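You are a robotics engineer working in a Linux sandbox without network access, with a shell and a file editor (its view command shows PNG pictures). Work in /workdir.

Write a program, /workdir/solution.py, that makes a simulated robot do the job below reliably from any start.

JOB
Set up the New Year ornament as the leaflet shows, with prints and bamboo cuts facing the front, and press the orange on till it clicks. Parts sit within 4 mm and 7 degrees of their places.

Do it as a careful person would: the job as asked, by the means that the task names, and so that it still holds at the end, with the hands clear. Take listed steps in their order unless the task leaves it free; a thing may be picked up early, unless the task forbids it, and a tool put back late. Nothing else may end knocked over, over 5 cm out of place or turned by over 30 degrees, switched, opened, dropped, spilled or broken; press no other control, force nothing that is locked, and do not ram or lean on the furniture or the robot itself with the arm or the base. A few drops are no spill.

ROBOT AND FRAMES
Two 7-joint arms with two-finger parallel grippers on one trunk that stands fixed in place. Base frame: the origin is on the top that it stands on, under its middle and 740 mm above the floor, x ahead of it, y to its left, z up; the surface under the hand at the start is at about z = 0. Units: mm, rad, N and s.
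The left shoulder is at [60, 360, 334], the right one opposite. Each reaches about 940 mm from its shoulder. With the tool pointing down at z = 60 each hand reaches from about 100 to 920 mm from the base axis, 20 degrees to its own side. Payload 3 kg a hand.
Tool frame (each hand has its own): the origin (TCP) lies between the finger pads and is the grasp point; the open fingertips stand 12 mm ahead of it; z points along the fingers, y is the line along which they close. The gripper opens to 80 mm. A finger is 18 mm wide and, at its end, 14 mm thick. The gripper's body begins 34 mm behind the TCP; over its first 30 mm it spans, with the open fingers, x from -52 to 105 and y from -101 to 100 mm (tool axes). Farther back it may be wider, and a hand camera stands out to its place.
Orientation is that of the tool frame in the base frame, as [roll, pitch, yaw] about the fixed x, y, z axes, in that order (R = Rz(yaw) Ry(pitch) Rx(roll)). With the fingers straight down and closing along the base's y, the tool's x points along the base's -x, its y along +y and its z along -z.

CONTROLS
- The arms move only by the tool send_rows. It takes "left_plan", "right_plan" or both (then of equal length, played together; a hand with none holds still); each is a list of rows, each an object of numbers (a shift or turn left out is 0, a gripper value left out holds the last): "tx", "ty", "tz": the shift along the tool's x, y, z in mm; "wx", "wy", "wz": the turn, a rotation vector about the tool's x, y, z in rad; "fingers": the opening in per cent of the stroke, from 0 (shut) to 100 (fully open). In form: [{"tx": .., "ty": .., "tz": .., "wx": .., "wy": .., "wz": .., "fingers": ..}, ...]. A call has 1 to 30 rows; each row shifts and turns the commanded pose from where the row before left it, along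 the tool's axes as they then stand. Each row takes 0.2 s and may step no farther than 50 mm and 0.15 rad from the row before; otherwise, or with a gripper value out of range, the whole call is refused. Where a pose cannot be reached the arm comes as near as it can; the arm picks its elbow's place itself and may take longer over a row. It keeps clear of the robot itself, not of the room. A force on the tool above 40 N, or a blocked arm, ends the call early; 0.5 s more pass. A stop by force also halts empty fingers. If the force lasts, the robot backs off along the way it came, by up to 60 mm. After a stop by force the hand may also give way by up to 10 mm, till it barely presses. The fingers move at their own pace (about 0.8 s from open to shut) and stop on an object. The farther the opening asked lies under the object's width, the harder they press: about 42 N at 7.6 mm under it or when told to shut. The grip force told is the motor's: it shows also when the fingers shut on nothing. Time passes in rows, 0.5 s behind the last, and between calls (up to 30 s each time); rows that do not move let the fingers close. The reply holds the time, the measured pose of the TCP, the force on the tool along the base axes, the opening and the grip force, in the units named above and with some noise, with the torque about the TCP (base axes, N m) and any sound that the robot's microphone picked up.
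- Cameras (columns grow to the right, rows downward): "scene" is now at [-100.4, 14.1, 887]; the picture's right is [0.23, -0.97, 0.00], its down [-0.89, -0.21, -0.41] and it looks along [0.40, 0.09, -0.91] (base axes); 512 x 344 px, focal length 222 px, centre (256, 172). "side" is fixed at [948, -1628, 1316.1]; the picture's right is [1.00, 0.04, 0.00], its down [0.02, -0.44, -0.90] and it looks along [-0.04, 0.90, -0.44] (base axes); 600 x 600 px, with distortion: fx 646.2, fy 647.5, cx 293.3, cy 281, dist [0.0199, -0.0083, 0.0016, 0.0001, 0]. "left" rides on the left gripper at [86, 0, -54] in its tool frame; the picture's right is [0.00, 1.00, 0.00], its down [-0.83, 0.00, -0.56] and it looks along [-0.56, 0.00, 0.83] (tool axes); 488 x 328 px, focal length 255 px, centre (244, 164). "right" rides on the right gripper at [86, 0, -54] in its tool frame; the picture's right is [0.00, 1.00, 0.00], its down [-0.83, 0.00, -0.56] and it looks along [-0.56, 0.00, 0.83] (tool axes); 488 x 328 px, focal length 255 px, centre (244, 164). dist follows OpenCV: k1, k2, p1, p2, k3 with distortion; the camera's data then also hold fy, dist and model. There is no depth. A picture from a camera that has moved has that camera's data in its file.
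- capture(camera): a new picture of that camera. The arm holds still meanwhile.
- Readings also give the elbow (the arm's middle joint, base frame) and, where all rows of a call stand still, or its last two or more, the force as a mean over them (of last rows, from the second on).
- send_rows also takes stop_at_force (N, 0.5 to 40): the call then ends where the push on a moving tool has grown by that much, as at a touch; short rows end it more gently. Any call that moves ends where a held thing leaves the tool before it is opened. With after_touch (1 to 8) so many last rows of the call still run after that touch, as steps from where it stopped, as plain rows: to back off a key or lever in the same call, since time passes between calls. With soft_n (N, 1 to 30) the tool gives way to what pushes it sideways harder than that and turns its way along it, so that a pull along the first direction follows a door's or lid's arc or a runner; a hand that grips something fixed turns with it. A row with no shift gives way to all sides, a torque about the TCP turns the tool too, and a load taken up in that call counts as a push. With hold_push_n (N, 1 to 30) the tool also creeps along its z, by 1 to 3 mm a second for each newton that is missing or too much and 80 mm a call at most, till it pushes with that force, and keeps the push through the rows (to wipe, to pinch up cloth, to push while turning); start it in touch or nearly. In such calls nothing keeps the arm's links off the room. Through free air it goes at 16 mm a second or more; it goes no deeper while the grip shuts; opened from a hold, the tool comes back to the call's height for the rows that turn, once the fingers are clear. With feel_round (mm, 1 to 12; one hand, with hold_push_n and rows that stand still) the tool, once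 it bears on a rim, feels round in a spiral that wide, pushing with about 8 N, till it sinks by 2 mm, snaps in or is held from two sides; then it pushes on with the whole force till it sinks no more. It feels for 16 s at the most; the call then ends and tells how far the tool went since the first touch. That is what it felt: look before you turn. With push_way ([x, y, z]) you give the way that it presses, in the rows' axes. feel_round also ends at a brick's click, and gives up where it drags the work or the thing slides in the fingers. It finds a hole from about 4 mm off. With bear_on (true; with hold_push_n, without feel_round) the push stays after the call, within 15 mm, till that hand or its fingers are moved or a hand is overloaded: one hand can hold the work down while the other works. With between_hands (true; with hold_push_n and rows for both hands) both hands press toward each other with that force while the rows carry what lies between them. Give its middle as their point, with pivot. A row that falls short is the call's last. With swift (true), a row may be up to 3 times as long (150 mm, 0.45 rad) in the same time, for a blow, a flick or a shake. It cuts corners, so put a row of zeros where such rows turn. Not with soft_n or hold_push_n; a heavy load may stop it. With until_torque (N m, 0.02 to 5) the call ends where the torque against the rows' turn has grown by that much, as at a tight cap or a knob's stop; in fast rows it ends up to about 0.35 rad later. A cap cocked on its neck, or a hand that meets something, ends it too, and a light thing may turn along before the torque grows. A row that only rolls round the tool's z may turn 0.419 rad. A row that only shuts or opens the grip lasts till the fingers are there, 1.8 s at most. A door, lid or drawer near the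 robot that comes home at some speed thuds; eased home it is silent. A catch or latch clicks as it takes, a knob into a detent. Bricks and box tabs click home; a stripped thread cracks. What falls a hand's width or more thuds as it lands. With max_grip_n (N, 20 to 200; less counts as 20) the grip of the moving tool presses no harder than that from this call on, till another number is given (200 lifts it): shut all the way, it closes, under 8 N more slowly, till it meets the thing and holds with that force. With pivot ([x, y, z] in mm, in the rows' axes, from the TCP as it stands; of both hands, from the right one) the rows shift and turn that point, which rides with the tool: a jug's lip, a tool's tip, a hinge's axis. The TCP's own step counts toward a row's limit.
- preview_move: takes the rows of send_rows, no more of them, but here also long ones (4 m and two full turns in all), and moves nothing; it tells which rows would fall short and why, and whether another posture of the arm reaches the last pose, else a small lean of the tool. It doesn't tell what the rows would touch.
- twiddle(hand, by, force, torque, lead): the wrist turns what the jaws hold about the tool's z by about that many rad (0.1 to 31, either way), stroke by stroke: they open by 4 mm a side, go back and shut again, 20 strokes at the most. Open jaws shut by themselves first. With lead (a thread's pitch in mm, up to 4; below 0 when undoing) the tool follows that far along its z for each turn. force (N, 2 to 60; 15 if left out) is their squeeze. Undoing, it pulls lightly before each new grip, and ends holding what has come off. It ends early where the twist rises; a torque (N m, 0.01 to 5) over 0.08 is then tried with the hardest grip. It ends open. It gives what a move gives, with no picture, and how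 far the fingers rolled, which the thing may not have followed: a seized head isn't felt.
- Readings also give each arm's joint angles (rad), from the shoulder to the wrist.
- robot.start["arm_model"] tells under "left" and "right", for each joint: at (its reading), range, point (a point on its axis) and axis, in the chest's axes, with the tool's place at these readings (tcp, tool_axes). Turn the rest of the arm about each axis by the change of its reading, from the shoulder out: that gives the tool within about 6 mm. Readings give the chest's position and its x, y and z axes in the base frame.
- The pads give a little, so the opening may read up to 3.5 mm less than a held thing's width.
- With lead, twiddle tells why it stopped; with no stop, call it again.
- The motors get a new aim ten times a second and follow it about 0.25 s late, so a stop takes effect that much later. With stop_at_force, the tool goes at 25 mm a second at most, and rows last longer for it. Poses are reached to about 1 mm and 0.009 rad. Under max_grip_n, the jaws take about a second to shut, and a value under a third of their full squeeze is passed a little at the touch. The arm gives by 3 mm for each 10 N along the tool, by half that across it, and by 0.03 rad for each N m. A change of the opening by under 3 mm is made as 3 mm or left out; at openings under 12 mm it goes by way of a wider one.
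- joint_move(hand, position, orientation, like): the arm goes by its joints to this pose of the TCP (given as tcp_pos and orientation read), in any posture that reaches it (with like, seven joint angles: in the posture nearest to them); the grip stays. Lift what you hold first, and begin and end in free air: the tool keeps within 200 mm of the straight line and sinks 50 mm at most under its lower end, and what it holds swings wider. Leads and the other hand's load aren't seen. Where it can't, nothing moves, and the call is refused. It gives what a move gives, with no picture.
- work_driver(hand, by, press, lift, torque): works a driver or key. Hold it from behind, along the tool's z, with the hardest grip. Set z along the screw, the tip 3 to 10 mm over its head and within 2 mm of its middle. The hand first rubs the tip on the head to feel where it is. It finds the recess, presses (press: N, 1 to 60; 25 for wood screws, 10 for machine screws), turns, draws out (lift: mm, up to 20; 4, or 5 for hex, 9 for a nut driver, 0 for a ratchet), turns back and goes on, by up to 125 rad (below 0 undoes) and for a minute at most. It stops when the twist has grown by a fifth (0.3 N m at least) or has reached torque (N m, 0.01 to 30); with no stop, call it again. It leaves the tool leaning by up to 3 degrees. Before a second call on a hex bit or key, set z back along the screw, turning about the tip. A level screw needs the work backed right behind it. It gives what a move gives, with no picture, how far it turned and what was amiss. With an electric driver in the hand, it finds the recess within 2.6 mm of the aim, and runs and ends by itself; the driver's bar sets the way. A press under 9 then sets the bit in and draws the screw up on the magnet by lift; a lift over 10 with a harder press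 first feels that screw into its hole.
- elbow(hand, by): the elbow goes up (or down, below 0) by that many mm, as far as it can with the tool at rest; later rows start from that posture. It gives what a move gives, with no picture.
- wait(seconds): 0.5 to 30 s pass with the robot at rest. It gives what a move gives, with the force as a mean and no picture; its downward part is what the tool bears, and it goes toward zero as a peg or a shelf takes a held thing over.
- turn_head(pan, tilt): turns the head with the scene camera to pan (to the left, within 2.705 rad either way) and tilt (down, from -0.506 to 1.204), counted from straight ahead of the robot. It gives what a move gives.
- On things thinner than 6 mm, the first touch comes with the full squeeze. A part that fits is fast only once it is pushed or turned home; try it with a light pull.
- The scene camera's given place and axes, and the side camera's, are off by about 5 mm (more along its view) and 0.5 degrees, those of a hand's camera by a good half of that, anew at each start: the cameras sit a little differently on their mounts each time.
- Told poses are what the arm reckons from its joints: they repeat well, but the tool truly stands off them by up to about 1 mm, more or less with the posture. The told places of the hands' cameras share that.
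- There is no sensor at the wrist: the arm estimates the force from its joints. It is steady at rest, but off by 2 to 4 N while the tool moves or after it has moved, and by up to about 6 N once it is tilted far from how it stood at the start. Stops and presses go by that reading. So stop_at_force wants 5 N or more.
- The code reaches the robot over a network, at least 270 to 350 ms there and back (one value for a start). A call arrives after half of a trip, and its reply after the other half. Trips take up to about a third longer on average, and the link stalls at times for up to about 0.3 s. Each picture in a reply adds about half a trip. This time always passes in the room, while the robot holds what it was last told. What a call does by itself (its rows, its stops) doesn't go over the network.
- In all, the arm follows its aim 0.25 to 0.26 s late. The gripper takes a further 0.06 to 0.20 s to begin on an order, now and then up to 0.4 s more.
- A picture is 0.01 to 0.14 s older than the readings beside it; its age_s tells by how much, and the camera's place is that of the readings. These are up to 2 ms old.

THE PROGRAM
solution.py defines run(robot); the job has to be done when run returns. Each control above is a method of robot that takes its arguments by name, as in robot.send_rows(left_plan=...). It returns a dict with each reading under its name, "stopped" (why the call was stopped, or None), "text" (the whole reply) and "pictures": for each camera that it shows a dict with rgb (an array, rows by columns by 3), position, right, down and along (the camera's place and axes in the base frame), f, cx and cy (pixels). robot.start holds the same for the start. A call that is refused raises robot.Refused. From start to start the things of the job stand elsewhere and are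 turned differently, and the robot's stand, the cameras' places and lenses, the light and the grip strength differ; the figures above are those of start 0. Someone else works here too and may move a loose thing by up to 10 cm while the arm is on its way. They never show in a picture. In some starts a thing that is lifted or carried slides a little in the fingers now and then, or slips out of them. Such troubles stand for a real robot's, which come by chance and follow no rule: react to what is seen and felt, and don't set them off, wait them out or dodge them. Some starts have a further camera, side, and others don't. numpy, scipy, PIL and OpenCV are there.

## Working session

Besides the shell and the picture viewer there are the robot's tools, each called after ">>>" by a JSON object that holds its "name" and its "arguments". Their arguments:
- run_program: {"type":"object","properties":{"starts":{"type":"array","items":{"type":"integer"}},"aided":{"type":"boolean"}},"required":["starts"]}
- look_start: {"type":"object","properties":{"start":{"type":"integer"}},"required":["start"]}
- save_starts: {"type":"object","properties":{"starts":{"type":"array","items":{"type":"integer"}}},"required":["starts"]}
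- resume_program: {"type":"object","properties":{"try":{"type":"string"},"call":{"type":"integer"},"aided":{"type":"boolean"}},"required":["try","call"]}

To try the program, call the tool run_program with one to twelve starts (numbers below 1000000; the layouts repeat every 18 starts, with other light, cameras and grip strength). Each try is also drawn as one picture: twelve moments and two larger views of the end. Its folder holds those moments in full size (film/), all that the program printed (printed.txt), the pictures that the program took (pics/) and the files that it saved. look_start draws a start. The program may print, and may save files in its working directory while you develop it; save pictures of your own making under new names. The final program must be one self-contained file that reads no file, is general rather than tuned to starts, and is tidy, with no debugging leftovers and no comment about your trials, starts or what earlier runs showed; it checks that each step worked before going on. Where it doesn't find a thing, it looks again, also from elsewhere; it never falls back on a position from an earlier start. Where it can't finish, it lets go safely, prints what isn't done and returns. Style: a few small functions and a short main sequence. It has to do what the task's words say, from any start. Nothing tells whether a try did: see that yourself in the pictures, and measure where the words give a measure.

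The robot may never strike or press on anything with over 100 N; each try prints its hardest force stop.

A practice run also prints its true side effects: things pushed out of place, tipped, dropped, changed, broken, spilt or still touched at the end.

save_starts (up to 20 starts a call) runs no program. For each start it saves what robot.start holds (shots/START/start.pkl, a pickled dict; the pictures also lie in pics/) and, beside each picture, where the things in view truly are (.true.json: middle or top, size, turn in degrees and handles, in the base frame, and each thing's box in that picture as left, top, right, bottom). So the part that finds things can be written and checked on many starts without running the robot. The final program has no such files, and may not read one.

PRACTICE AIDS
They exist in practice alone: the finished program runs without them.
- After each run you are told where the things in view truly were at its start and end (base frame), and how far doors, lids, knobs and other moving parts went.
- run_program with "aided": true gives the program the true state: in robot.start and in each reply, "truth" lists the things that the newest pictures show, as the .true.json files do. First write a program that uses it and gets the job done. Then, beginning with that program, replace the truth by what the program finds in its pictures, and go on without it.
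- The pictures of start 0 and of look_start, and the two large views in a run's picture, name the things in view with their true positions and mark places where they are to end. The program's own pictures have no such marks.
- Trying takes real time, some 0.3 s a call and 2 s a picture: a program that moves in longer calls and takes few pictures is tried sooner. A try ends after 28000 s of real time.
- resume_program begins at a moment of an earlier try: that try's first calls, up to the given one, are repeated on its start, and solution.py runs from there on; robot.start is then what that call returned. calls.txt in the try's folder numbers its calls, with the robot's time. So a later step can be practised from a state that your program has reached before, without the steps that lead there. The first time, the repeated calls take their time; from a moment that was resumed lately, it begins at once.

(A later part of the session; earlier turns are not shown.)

View /workdir/pics/cs.png

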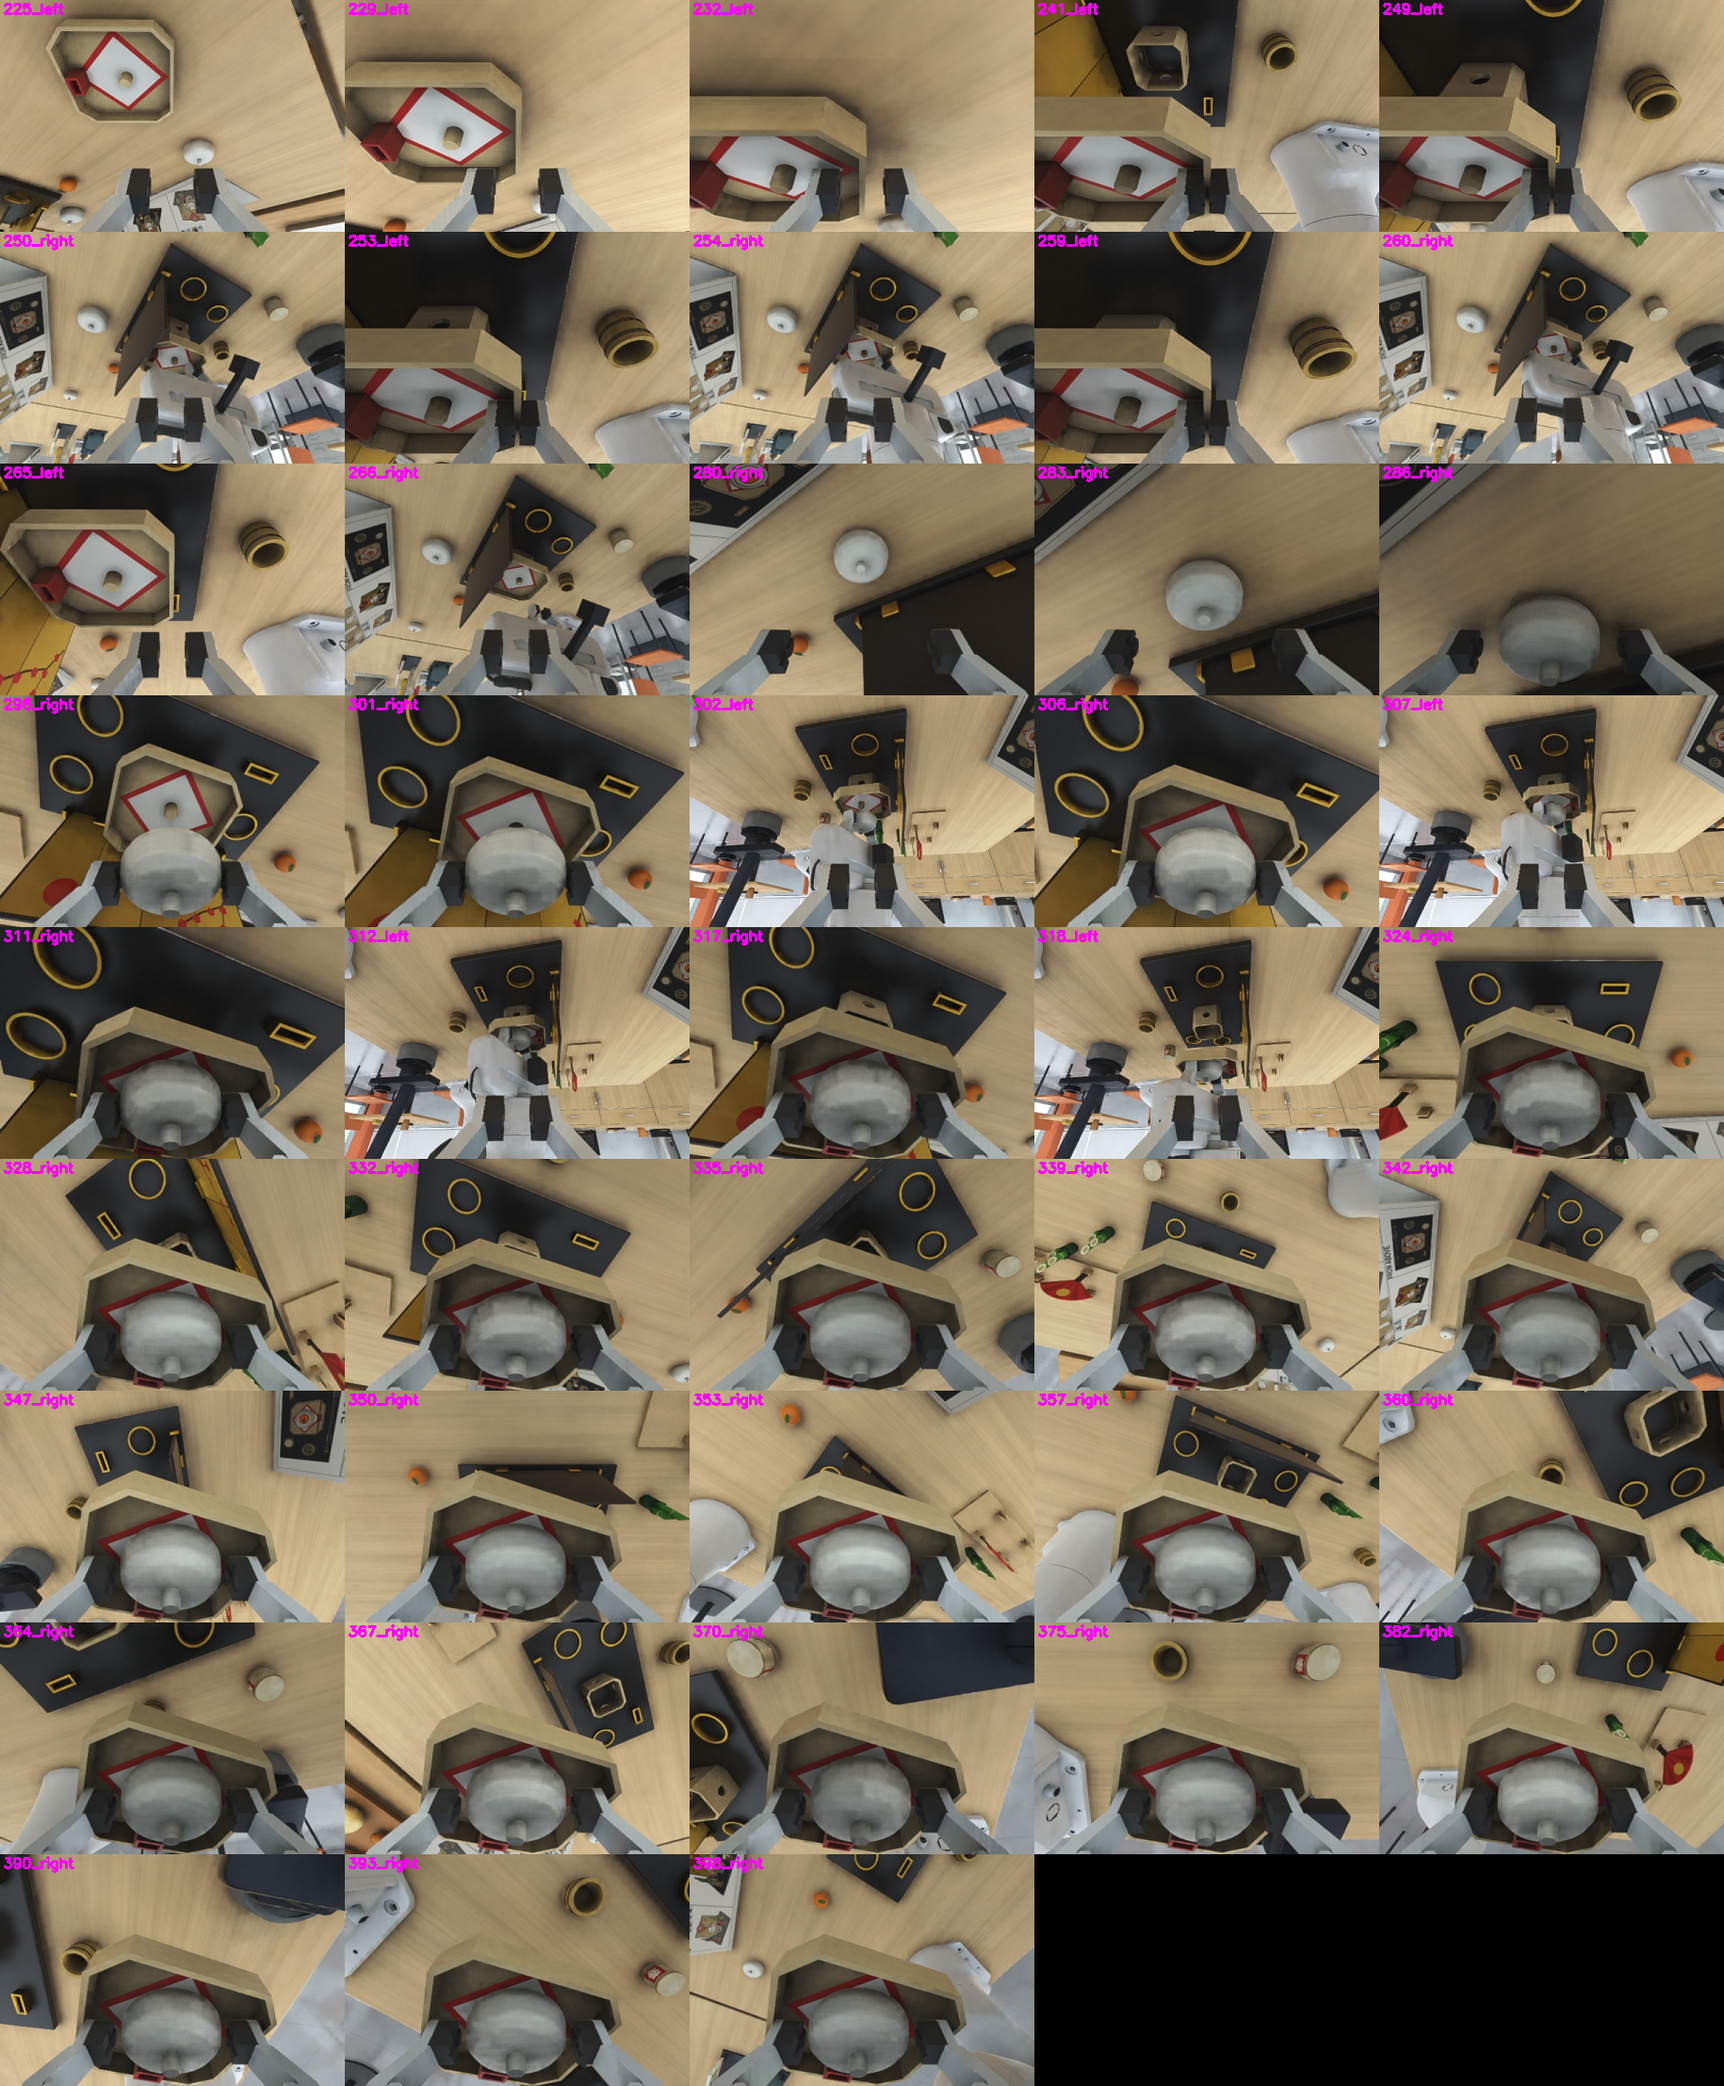

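```bash
cd /workdir && cat src/h_grasp.py; sed -n 1,200p src/c_parts.py
```

```text
# ---------------------------------------------------------------- choosing a grasp

DOWN = np.diag([-1.0, 1.0, -1.0, 1.0])
SPARE_TO_TAKE, SPARE_TO_LEAVE = (9, 14, 22), (7, 11)  # by how much the jaws may stand wider than the part
NEARLY_SHUT = 14
HEIGHTS = flat(z=np.array([0, 7, 15, 25, 40, 60, 90, 130])[:, None])
SIGHT = balls(2, np.linspace((80, 0, -49), (30, 0, -12), 14))  # from a hand's camera towards its fingers


@functools.cache
def grasps(kind, lying):
    """Tool poses in a thing's frame, widths, dislikes, and families: grasps that only its symmetry tells apart.

    A thing that lies is best taken so that it can be set upright; if need be, with the tips or by its ends."""
    jaws = [(flat(*point, heading * DEG), width, dislike, (k, heading % (kind.period or 1)))
            for k, (point, width, headings, dislike) in enumerate(kind.holds) for heading in headings]
    jaws += [(flat(*kind.shape.middle) @ UPRIGHT @ flat(yaw=heading * DEG), 2 * kind.shape.middle[2], 90, (-1, heading))
             for heading in ACROSS if lying and kind in (FOOT, TUB, BARREL)]
    rows = [(T @ pose(turn=(0, pitch * DEG, 0)) @ DOWN @ flat(z=-back), width,
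             dislike + back ** 2 / 16 + lying * T[2, 2] * max(abs(pitch - 10) - 40, 0) / 2, (*family, pitch, back))
            for T, width, dislike, family in jaws
            for pitch in range(-170, 190, 10) for back in range(0, 1 + 16 * lying, 4)]
    holds, widths, dislikes, families = map(np.array, zip(*rows))
    return holds, widths, dislikes, np.unique(families, axis=0, return_inverse=True)[1].ravel()


def hand_room(tools, widths, spares, blocks):
    """For each tool pose the opening that leaves the most room on the way down to it, and that room."""
    openings = np.clip(np.add.outer(spares, widths), NEARLY_SHUT, 80)
    rooms = np.tile(clearance(carried(HEIGHTS @ tools, HAND_BODY), blocks, far=12).min(0), (len(spares), 1))
    free = rooms[0] > -2
    for room, opening in zip(rooms, openings if free.any() else ()):
        fingers = finger_balls(HEIGHTS @ tools[free], opening[free])
        room[free] = np.minimum(room[free], clearance(fingers, blocks, far=12).min(0))
    best = (rooms + openings / 100).argmax(0), np.arange(len(tools))
    return openings[best], rooms[best]


def swing_cost(a, b):
    """The dislike for carrying a part between two postures."""
    return 0.3 * dot((a - b) * JOINT_WEIGHTS, (a - b) * JOINT_WEIGHTS)


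def postures_over(cell, arm, tools, lift, slack):
    """For each tool pose the best posture in free air from which to go straight down to it, and its cost."""
    height = np.maximum(headroom(cell, tools, arm.rough_hand()), lift)
    Q = arm.postures(flat(z=np.minimum([0 * height, height, height + 30 * (not slack)], 500)) @ tools)
    cost = arm.strain(Q).max(0) + norm(Q[2] - Q[0]) / 2 + bool(arm.load) * swing_cost(arm.q, Q[1])
    cost = np.nan_to_num(cost, nan=np.inf)
    few = np.argsort(cost, 1)[:, slice(30) if slack else slice(0, 21, 3)]
    Q, cost = np.nan_to_num(np.take_along_axis(Q[:2], few[None, ..., None], 2)), np.take_along_axis(cost, few, 1)
    low, parked = arm.rough_balls(Q[0]), cell.other(arm).rough_balls(PARKED)
    room = np.minimum.reduce([clearance(low[..., 5:16, :], cell.blocks(), 40) - 10, cell.robot_room(low, parked),
                              cell.room(arm, Q[1], parked)])
    cost = np.where(room > -slack, cost + 3 * np.exp(-np.maximum(room, -slack) / 10) + arm.balking(Q[0]), np.inf)
    best = np.arange(len(tools)), cost.argmin(1)
    return Q[1][best], cost[best]


class Approaches:
    """Ways for the hands to come down to each of some tool poses, with their openings, postures and costs.

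    They come from at least `lift` higher up; `slack` eases the arms' margins."""

    def __init__(self, cell, arms, tools, widths, spares, blocks, lift=0, slack=0):
        tilt = np.arccos(np.clip(-tools[:, 2, 2], -1, 1))
        steep, room, self.opening = tilt < 65 * DEG, np.full(len(tools), -np.inf), np.zeros(len(tools))
        if steep.any():
            self.opening[steep], room[steep] = hand_room(tools[steep], widths[steep], spares, blocks)
        free = room > (-0.7 if arms[0].load else 0.8)
        self.q, self.cost = np.zeros((len(arms), len(tools), 7)), np.full((len(arms), len(tools)), np.inf)
        for k, arm in enumerate(arms if free.any() else ()):
            self.q[k, free], cost = postures_over(cell, arm, tools[free], lift, slack)
            blind = clearance(carried(HEIGHTS[1] @ tools[free], SIGHT), blocks) < 0
            cost += 4 * blind + 6 * arm.dazzled()
            self.cost[k, free] = cost + 8 * np.exp(-room[free] / 3) + 2 * tilt[free] ** 2


def blocks_with(cell, thing, T):
    """What is in the way once the thing stands at this pose."""
    return cell.blocks([thing]) + Thing(thing.kind, T).blocks()


def ways_to_take(cell, thing):
    """Where nothing else will do, the hand goes as near to the robot's body as the robot lets it."""
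    holds, widths, *_ = grasps(thing.kind, not thing.standing())
    for slack in (0, 4, 8, 12):
        ways = Approaches(cell, cell.arms, thing.world() @ holds, widths, SPARE_TO_TAKE, cell.blocks() + MAST, 0, slack)
        if ways.cost.min() < np.inf or any(arm.balked for arm in cell.arms):
            break
    return ways


def ways_to_leave(cell, thing, goal, slacks=(0, 4)):
    holds, widths, *_ = grasps(thing.kind, not thing.standing())
    blocks, lift = blocks_with(cell, thing, goal), headroom(cell, goal[None], bulk(thing)) * (thing.kind is not BOARD)
    for slack in slacks:
        ways = Approaches(cell, cell.arms, goal @ holds, widths, SPARE_TO_LEAVE, blocks, lift, slack)
        if ways.cost.min() < np.inf:
            break
    return ways


class Pick:
    """The best grasp that serves both to take a thing and to set it at a goal; its cost is infinite if none does."""

    def __init__(self, cell, thing, goal=None):
        holds, widths, dislikes, family = grasps(thing.kind, not thing.standing())
        self.thing, self.taking = thing, ways_to_take(cell, thing)
        costs = self.taking.cost + dislikes
        if goal is not None:
            leaving = self.leaving = ways_to_leave(cell, thing, goal)
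            for a, k in np.argwhere(costs < np.inf):
                alike = a, family == family[k]
                costs[a, k] += (leaving.cost[alike] + swing_cost(self.taking.q[a, k], leaving.q[alike])).min()
        a, k = np.unravel_index(costs.argmin(), costs.shape)
        self.arm, self.q, self.cost = cell.arms[a], self.taking.q[a, k], costs[a, k]
        self.hold, self.width, self.opening = holds[k], widths[k], self.taking.opening[k]


def shoves(cell, thing):
    """Ways to push a part with the fingertips to where it has more room: cost, arm, posture, first and last pose."""
    dots, blocks = apply(thing.T, thing.shape.dots[:200]), cell.blocks([thing]) + MAST
    spare, heading, pitch = grid((13, 25), range(0, 360, 30), (-40, -30, -15, 0, 30, 45, 60)).T
    leaning = frame(spin(Y, pitch * DEG), 0 * Z) @ DOWN @ flat(z=-8)
    tips = flat(-spare, 0, dots[:, 2].min() + 13, heading * DEG) @ leaning
    for lane in flat(*thing.centre()[:2], 0, np.arange(0, 360, 20) * DEG):
        way = flat(*np.outer(lane[:3, 0], range(0, 75, 5)))
        room = clearance(carried(way, balls(0, dots)), blocks + cell.body, -np.inf, 90)
        if room.min() > min(room[0] - 1, 2) and room[-1] > room[0] + 5:
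            along, aside, _ = apply(inv(lane), dots).T
            first = lane @ flat(along[abs(aside) < 20].min()) @ tips
            coming, going = (Approaches(cell, cell.arms, tools, 0 * spare, [NEARLY_SHUT], in_way, slack=12)
                             for tools, in_way in ((first, blocks + thing.blocks()), (way[-1] @ first, blocks)))
            for a, k in np.argwhere(coming.cost + going.cost < np.inf):
                cost = coming.cost[a, k] + going.cost[a, k] - room[-1] / 5
                yield cost, cell.arms[a], coming.q[a, k], first[k], way[-1] @ first[k]


def ways_to_place(cell, arm, poses):
    """Ways to set the held thing at each of these poses, which differ only in where it faces."""
    return Approaches(cell, [arm], poses @ inv(arm.load.T), np.full(len(poses), arm.span), SPARE_TO_LEAVE,
                      blocks_with(cell, arm.load, poses[0]), slack=4.5)


def plan_place(cell, arm, goal):
    """The posture over the goal and the opening to let go with. A thing that is alike all round is turned to suit."""
    thing = arm.load
    turns = flat(yaw=np.arange(0, 360, thing.kind.period or 10) * DEG)
    ways = ways_to_place(cell, arm, goal @ turns)
    cost = ways.cost[0]
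    if cost.min() == np.inf:
        raise NoWay(f'the hand has no room to set the {thing.name} there')
    thing.T = thing.T @ inv(turns[cost.argmin()])
    return ways.q[0, cost.argmin()], ways.opening[cost.argmin()]


def free_spots(cell):
    """Roomy spots on the table, the best first, each as poses that face all ways."""
    spots = grid(range(200, 601, 40), range(-520, 521, 40), [0])
    room = clearance(balls(0, spots + 12 * Z)[:, None], cell.blocks() + cell.body, -np.inf, 130)
    worth, fit_for_use = room - norm(spots - [380, 0, 0]) / 12, (room > 65) & on_table(cell.table + [0, 0, 70], spots)
    spots = peaks(flat(*spots[fit_for_use].T), worth[fit_for_use], 14, 90, np.pi)
    return spots[:, None] @ flat(yaw=np.arange(0, 360, 30) * DEG)


def stopover(cell, thing, *ways):
    """A pose on a free spot where the thing can be handled with a good grasp of each of these ways."""
    (holds, widths, *_), options = grasps(thing.kind, not thing.standing()), []
    for poses in free_spots(cell):
        cost = 0
        for way in ways:
            good = np.argsort(way.cost.min(0) + 99 * (holds[:, 2, 2] > -np.cos(65 * DEG)))[:16]
            there = Approaches(cell, cell.arms, (poses[:, None] @ holds[good]).reshape(-1, 4, 4),
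                               np.tile(widths[good], len(poses)), SPARE_TO_TAKE, cell.blocks([thing]))
            costs = there.cost.reshape(2, len(poses), -1) + way.cost[:, None, good]
            cost = cost + (costs.min((0, 2)) if thing.kind.period else np.full(len(poses), costs.min()))
        options += [(cost.min(), poses[cost.argmin()])] * int(cost.min() < np.inf)
        if len(options) == 3:
            break
    if not options:
        raise NoWay(f'there is no free spot for the {thing.name}')
    return min(options, key=lambda option: option[0])[1]
# ---------------------------------------------------------------- the things

PAD, BIRCH = (55, 55, 55), (215, 199, 160)
TABLE, BLACK, INK, WHITE, PAPER = (190, 165, 125), (51, 51, 51), (58, 52, 46), (209, 210, 206), (205, 206, 203)
GOLD, BRASS, GILT, RED, ORANGE = (190, 155, 72), (74, 58, 30), (210, 164, 77), (185, 60, 55), (195, 116, 48)
WOOD, BEECH, DIM_WOOD, BROWN = (187, 168, 130), (160, 133, 97), (128, 113, 86), (140, 110, 75)
STRAW, ROPE, CREAM, SHADE = (160, 134, 85), (85, 72, 44), (196, 186, 153), (82, 68, 50)
GREEN, PINE, LEAF, CUT, PITH = (75, 129, 62), (46, 62, 43), (58, 95, 54), (218, 215, 172), (180, 172, 122)
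GREY, KHAKI, OCHRE, SEPIA, BLUSH = (90, 89, 89), (155, 140, 95), (105, 82, 45), (95, 80, 68), (232, 201, 196)
UPRIGHT = pose(turn=(np.pi / 2, 0, 0))
LEAN = pose((0, -96.3, 0), (62 * DEG, 0, 0))
POLES = ((0, 6, 92), (-5.3, -3.1, 74), (5.3, -3.1, 60))
RINGS = ((-100, 18, 19), (100, 18, 19), (80, -50, 17))
BOARD_CORNERS = np.c_[rect(138, 82), [8] * 4]
ALL_ROUND, ACROSS, ALONG = range(0, 360, 10), (0, 180), (90, 270)


class Kind:
    """A mesh, its blocks, and its holds: (point, width, headings of the hand, dislike).

    `period` is the turn in degrees after which it looks the same, 0 for a round thing; `yaws` are the ways
    it may face."""

    def __init__(self, name, skins, blocks, holds=(), period=360, yaws=None):
        self.name, self.skins, self.blocks, self.holds, self.period = name, skins, blocks, holds, period
        self.shape, self.yaws = Shape(*skins), np.array(yaws or range(0, period or 1, 15)) * DEG

    def resting(self, axes):
        """The poses in which the thing, turned so, just touches the floor with its middle over the origin."""
        lowest = (axes[..., 2, :] @ self.shape.corners.T).min(-1)
        return frame(axes, -axes @ self.shape.middle * [1, 1, 0] - lowest[..., None] * Z)


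def joined(members):
    """One kind for a group of (kind, pose). It stands for the first of them."""
    skins = [(apply(T, points), colours) for kind, T in members for points, colours in kind.skins]
    return Kind(members[0][0].name, skins, []) if members[1:] else members[0][0]


def clips(y, low, high, side, top):
    return [slab(rect(10, 1.7), low, high, side, top, flat(x, y + k)) for x in (-60, 60) for k in (-4.8, 4.8)]


def turned(colour, radii, heights):
    """A round thing with a dark hole under it, as wide as the first radius."""
    hole = (0, 8, np.multiply(colour, 0.2)), (radii[0] - 1.2, 8, np.multiply(colour, 0.45))
    return lathe(*hole, *[(r, z, colour) for r, z in zip(radii, heights)], n=40)


def pole(x, y, z):
    outer, inner = circle(5.3, 16), circle(3.3, 16)
    return loft((outer, 28, GREEN), (outer, z + 1.6 * outer[:, 1], CUT), (inner, z + 1.6 * inner[:, 1], PITH),
                (inner * 0, z, PITH), at=flat(x, y))


def label(r, half_angle, low, high, colour):
    """A patch on the barrel's front."""
    return loft(*[(-np.vstack([arc(r, half_angle, 9), arc(15, half_angle, 9)[::-1]]), z, colour) for z in (low, high)])


def greeting():
    """The two signs on the plaque."""
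    half = np.array([(5.6, 16.4), (5.6, 22.3), (8, 21), (9.3, 23), (6, 26.2),
                     (9, 26.5), (9, 29), (7.6, 29.3), (8, 34.8)])
    strokes = [np.vstack([half, half[::-1] * [-1, 1]]), [(-5, 55.8), (-3.6, 57.5), (-7.4, 60.9), (-8.9, 59.2)],
               rect(6, 6.5) + [2.5, 54], rect(8.5, 1.25) + [0.5, 43.45], rect(1.3, 5.05) + [-5.5, 49.75]]
    gaps = [rect(1.3, 4) + [0.4, 54.7], rect(0.95, 4.15) + [5.05, 53.75]]
    return [decal(line, 2.6, INK, UPRIGHT) for line in strokes] + [decal(line, 2.7, BIRCH, UPRIGHT) for line in gaps]


def sketch(x, y, size, board, screen=None):
    """One of the leaflet's drawings of the board, perhaps with the screen on it."""
    corners = np.array([[-39, -3], [23, -17], [40, 3], [-24, 17], [-16, 10], [32, 2], [32, 35], [-16, 44]])
    lower, upper = np.split(corners * size + [x, y], 2)
    return [decal(lower, 0.1, board, LEAN)] + ([decal(upper, 0.2, screen, LEAN)] if screen else [])


def hold_on_poles(heading):
    across = spin(Z, heading * DEG)[:, 1]
    offsets = np.array(POLES) @ across
    middle = 56 * Z + across * (offsets.max() + offsets.min()) / 2
    return middle, np.ptp(offsets) + 10.4, [heading], (heading % 60 > 0) / 2


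BOARD = Kind('board', [
    slab(rect(137.8, 81.8), -1, 13, BLACK), slab(octagon(22.8, 5), 14, 21, BLACK), *clips(70, 14, 31, BRASS, GOLD),
    *[tube(circle(r + 2), circle(r), 14, 22, BRASS, GOLD, BRASS, flat(x, y)) for x, y, r in RINGS],
    tube(rect(16.5, 6), rect(14.4, 3.9), 14, 26, BRASS, GOLD, BRASS, flat(-80, -52)),
    *[slab(rect(2.5, 6.4), 14, 26.5, BRASS, GOLD, flat(x, 70)) for x in (-103.5, 103.5)]],
    [block(138, 82, 0, 14), block(23, 23, 0, 21), block(106, 7, 0, 32, flat(0, 70)),
     block(17, 6, 0, 27, flat(-80, -52)), *[drum(r + 2, 0, 22, flat(x, y)) for x, y, r in RINGS]],
    [((0, 0, 27.5), 45.6, ACROSS + ALONG, 0)])
HOLDER = Kind('holder', [
    slab(rect(130, 45), 0, 8, BEECH, (175, 148, 109)), *clips(30, 8, 28, BEECH, BEECH),
    tube(rect(9.5, 5.5), rect(7.3, 3.4), 8, 26, BEECH, BEECH, DIM_WOOD, flat(-50, -30)),
    tube(rect(16.5, 6), rect(14.4, 3.9), 8, 22, BEECH, BEECH, DIM_WOOD, flat(60, -30))],
    [block(130, 45, 0, 8), block(70, 7, 0, 28, flat(0, 30)), block(10, 6, 0, 26, flat(-50, -30)),
     block(17, 6, 0, 22, flat(60, -30))])
LEAFLET = Kind('leaflet', [
    slab(rect(210, 148.5) + [0, 151.5], -1.5, 0, PAPER, at=LEAN), *sketch(-149, 220, 1.08, BLACK),
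    *sketch(-50, 207, 0.83, GREY, OCHRE), *sketch(149, 207, 0.85, GREY, KHAKI), *sketch(-27, 37, 1.29, BLACK, OCHRE),
    *sketch(49, 120, 1, GREY, KHAKI), *sketch(150, 120, 1, GREY, KHAKI), *sketch(-152, 32, 1, GREY, KHAKI),
    *[decal(rect(a, b) + [x, y], 0.1, colour, LEAN) for x, y, a, b, colour in (
        (126, 49.5, 57, 34.5, BLACK), (-144, 130, 42, 31, KHAKI), (-43, 126, 43, 27, KHAKI), (60, 228, 38, 21, KHAKI),
        (48, 197, 46, 9, GREY))], decal(octagon(21, 7) + [126, 49], 0.2, KHAKI, LEAN)],
    [block(215, 152, -60, 6, LEAN @ flat(0, 150)), block(215, 60, 0, 170, flat(0, 45))], yaws=range(-135, -40, 10))
FOOT = Kind('foot', [
    tube(octagon(27, 7.6), octagon(24.5, 6.2), 0, 44, WOOD, WOOD, DIM_WOOD), slab(octagon(24.5, 6.2), 0, 0.2, SHADE),
    *[slab(circle(7, 16) + [0, 22], 26, 27.1, SHADE, at=flat(yaw=k * np.pi / 2) @ UPRIGHT) for k in range(4)]],
    [block(27, 27, 0, 44, corner=8)], [((0, 0, 30), 54, ACROSS + ALONG, 0)], period=90)
SCREEN = Kind('screen', [
    slab(rect(99.9, 1.9), 0, 124.9, SEPIA, INK), decal(rect(97.7, 60) + [0, 62.4], 2, GILT, UPRIGHT),
    decal(circle(12.2, 16) + [64.3, 102.2], 2.1, RED, UPRIGHT)],
    [block(100, 2, 0, 125)], [((-32, 0, 106), 4, [0], 0), ((32, 0, 106), 4, [180], 0), ((0, 0, 106), 4, ACROSS, 3)])
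TRAY = Kind('tray', [
    loft((octagon(0, 0), 0, WOOD), (octagon(22.8, 5), 0, DIM_WOOD), (octagon(22.8, 5), 7.3, DIM_WOOD),
         (octagon(26, 6), 7.3, WOOD), (octagon(50, 16), 7.3, WOOD), (octagon(50, 16), 25, WOOD),
         (octagon(47, 14.2), 25, DIM_WOOD), (octagon(47, 14.2), 11, BEECH), (octagon(0, 0), 11, BEECH)),
    lathe((45, 11.2, RED), (38, 11.2, WHITE), (0, 11.2, WHITE), n=4),
    slab(circle(6, 16), 11, 21.5, WOOD, at=flat(0, -5)),
    tube(rect(9.5, 5.5), rect(7.35, 3.45), 11, 29, (135, 50, 45), RED, (110, 35, 35), flat(0, 38))],
    [block(50, 50, 8, 25, corner=22, wall=3), block(50, 50, 8, 11, corner=22), drum(6, 0, 21.5, flat(0, -5)),
     block(9.5, 5.5, 11, 29, flat(0, 38)), block(22.8, 22.8, 0, 8, corner=8)],
    [((0, -5, 25.5), 12, ALL_ROUND, 0.5), ((0, -48.5, 25.5), 3, ACROSS, 0), ((-48.5, 0, 25.5), 3, ALONG, 0),
     ((48.5, 0, 25.5), 3, ALONG, 0), ((0, 0, -2), 45.6, ACROSS + ALONG, 10)])
LARGE = Kind('large mochi', [
    turned(WHITE, (7.7, 22, 26.9, 29, 28, 26.9, 23.6, 17.9, 10, 5, 5, 4, 0),
           (0, 0, 1.8, 6.5, 14.4, 18.7, 22.6, 25.2, 25.7, 25.7, 32.2, 33.8, 33.8))],
    [drum(29, 0, 26), drum(5, 0, 34)], [((0, 0, 20), 58, ALL_ROUND, 0)], period=0)
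FAN = Kind('fan', [
    slab(np.vstack([[0, 40], arc(56, 58 * DEG) + [0, 50]]), -1.6, 1.6, RED, at=UPRIGHT), slab(rect(5.9, 2), 0, 50, INK),
    slab(circle(11, 16) + [0, 89], 1, 1.7, GILT, at=UPRIGHT)],
    [block(6, 2, 0, 60), block(30, 1.5, 55, 106), block(48, 1.5, 68, 96)],
    [((0, 0, 88), 3, ACROSS, 0), ((0, 0, 37), 12, ALONG, 10)])
SMALL = Kind('small mochi', [
    turned(WHITE, (6.7, 17.6, 21.1, 22.9, 22.1, 21.1, 18.5, 14.2, 8, 3.5, 3.5, 2.5, 0),
           (0, 0, 1.8, 5.5, 12.2, 15.6, 18.7, 20.9, 21.2, 21.2, 27.6, 29, 29))],
    [drum(23, 0, 22), drum(4, 0, 29)], [((0, 0, 17), 46, ALL_ROUND, 0)], period=0)
FRUIT = Kind('orange', [
    turned(ORANGE, (4.7, 7.6, 11.2, 14.1, 15.5, 14.7, 12.6, 9, 3.6, 0),
           (0, 0, 2.5, 6.1, 11, 15.9, 19.6, 22.7, 24.4, 24.5))],
    [drum(15, 0, 25)], [((0, 0, 16.5), 30, ALL_ROUND, 0)], period=0)
FRUIT.shape.colours[FRUIT.shape.faces[..., 2].min(1) > 24] = LEAF  # without edges, as it may point any way
TUB = Kind('tub', [
    lathe((0, 0, STRAW), (16.9, 0, STRAW), (17.2, 12.1, ROPE), (17.2, 15.5, STRAW), (17.2, 25.1, ROPE),
          (17.2, 28.5, STRAW), (17.1, 33.8, STRAW), (13.7, 33.8, ROPE), (12.8, 5, (46, 37, 23)), (0, 5, ROPE))],
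    [drum(17, 0, 34)], [((0, 0, 30), 34, ALL_ROUND, 0)], period=0)
BAMBOO = Kind('bamboo', [slab(circle(11.5), 0, 28, PINE), *[pole(*p) for p in POLES]],
              [drum(11.5, 0, 36), *[drum(5.2, 0, z + 8, flat(x, y)) for x, y, z in POLES]],
              [hold_on_poles(heading) for heading in ALL_ROUND])
BARREL = Kind('barrel', [
    lathe((0, 0, CREAM), (14.8, 0, CREAM), (15.9, 10, BROWN), (15.9, 11.8, CREAM), (16.2, 21, CREAM),
          (15.5, 32.7, BROWN), (15.5, 34.7, CREAM), (15, 36, CREAM), (0, 36, CREAM)),
    label(16.4, 36 * DEG, 12.8, 32.2, RED), label(16.6, 21 * DEG, 17, 28.5, BLUSH)],
    [drum(16, 0, 36)], [((0, 0, 30), 32, ALL_ROUND, 0)])
PLAQUE = Kind('plaque', [slab(rect(12.9, 2.5), 0, 66, BIRCH, WOOD), *greeting()],
              [block(13, 2.5, 0, 66)], [((0, 0, 52), 26, ALONG, 0), ((0, 0, 52), 5, ACROSS, 0)])
PADS = Kind('open pads', [slab(rect(9, 4.5), -5.5, 9.1, PAD, at=flat(y=y)) for y in (-44.5, 44.5)], [])
SLOTS = {SCREEN: flat(0, 30, 8), FAN: flat(-50, -30, 8), PLAQUE: flat(60, -30, 8)}
SHEETS = SCREEN, FAN  # they cannot stand by themselves


class Node:
    """A pose within a parent's; a fit to pictures may adjust it."""

    def __init__(self, T=np.eye(4), parent=None):
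        self.T, self.parent = T, parent

    def chain(self):
        return (self.parent.chain() if self.parent else []) + [self]

    def world(self):
        return self.parent.world() @ self.T if self.parent else self.T

    def attach(self, parent, T=None):
        """Hands it to another parent, at the given pose in the base frame or where it is."""
        T = self.world() if T is None else T
        self.parent, self.T = parent, inv(parent.world()) @ T if parent else T


class Thing(Node):
    def __init__(self, kind, T=np.eye(4), parent=None):
        super().__init__(T, parent)
        self.kind, self.shape, self.name, self.lost = kind, kind.shape, kind.name, False

    def blocks(self):
        return [(self.world() @ T, *rest) for T, *rest in self.kind.blocks]

    def centre(self):
        return apply(self.world(), self.shape.middle)

    def standing(self):
        """Whether it is in its place or upright on the table."""
        return bool(self.parent) or self.T[2, 2] > np.cos(4 * DEG) and self.T[2, 3] < 4
```

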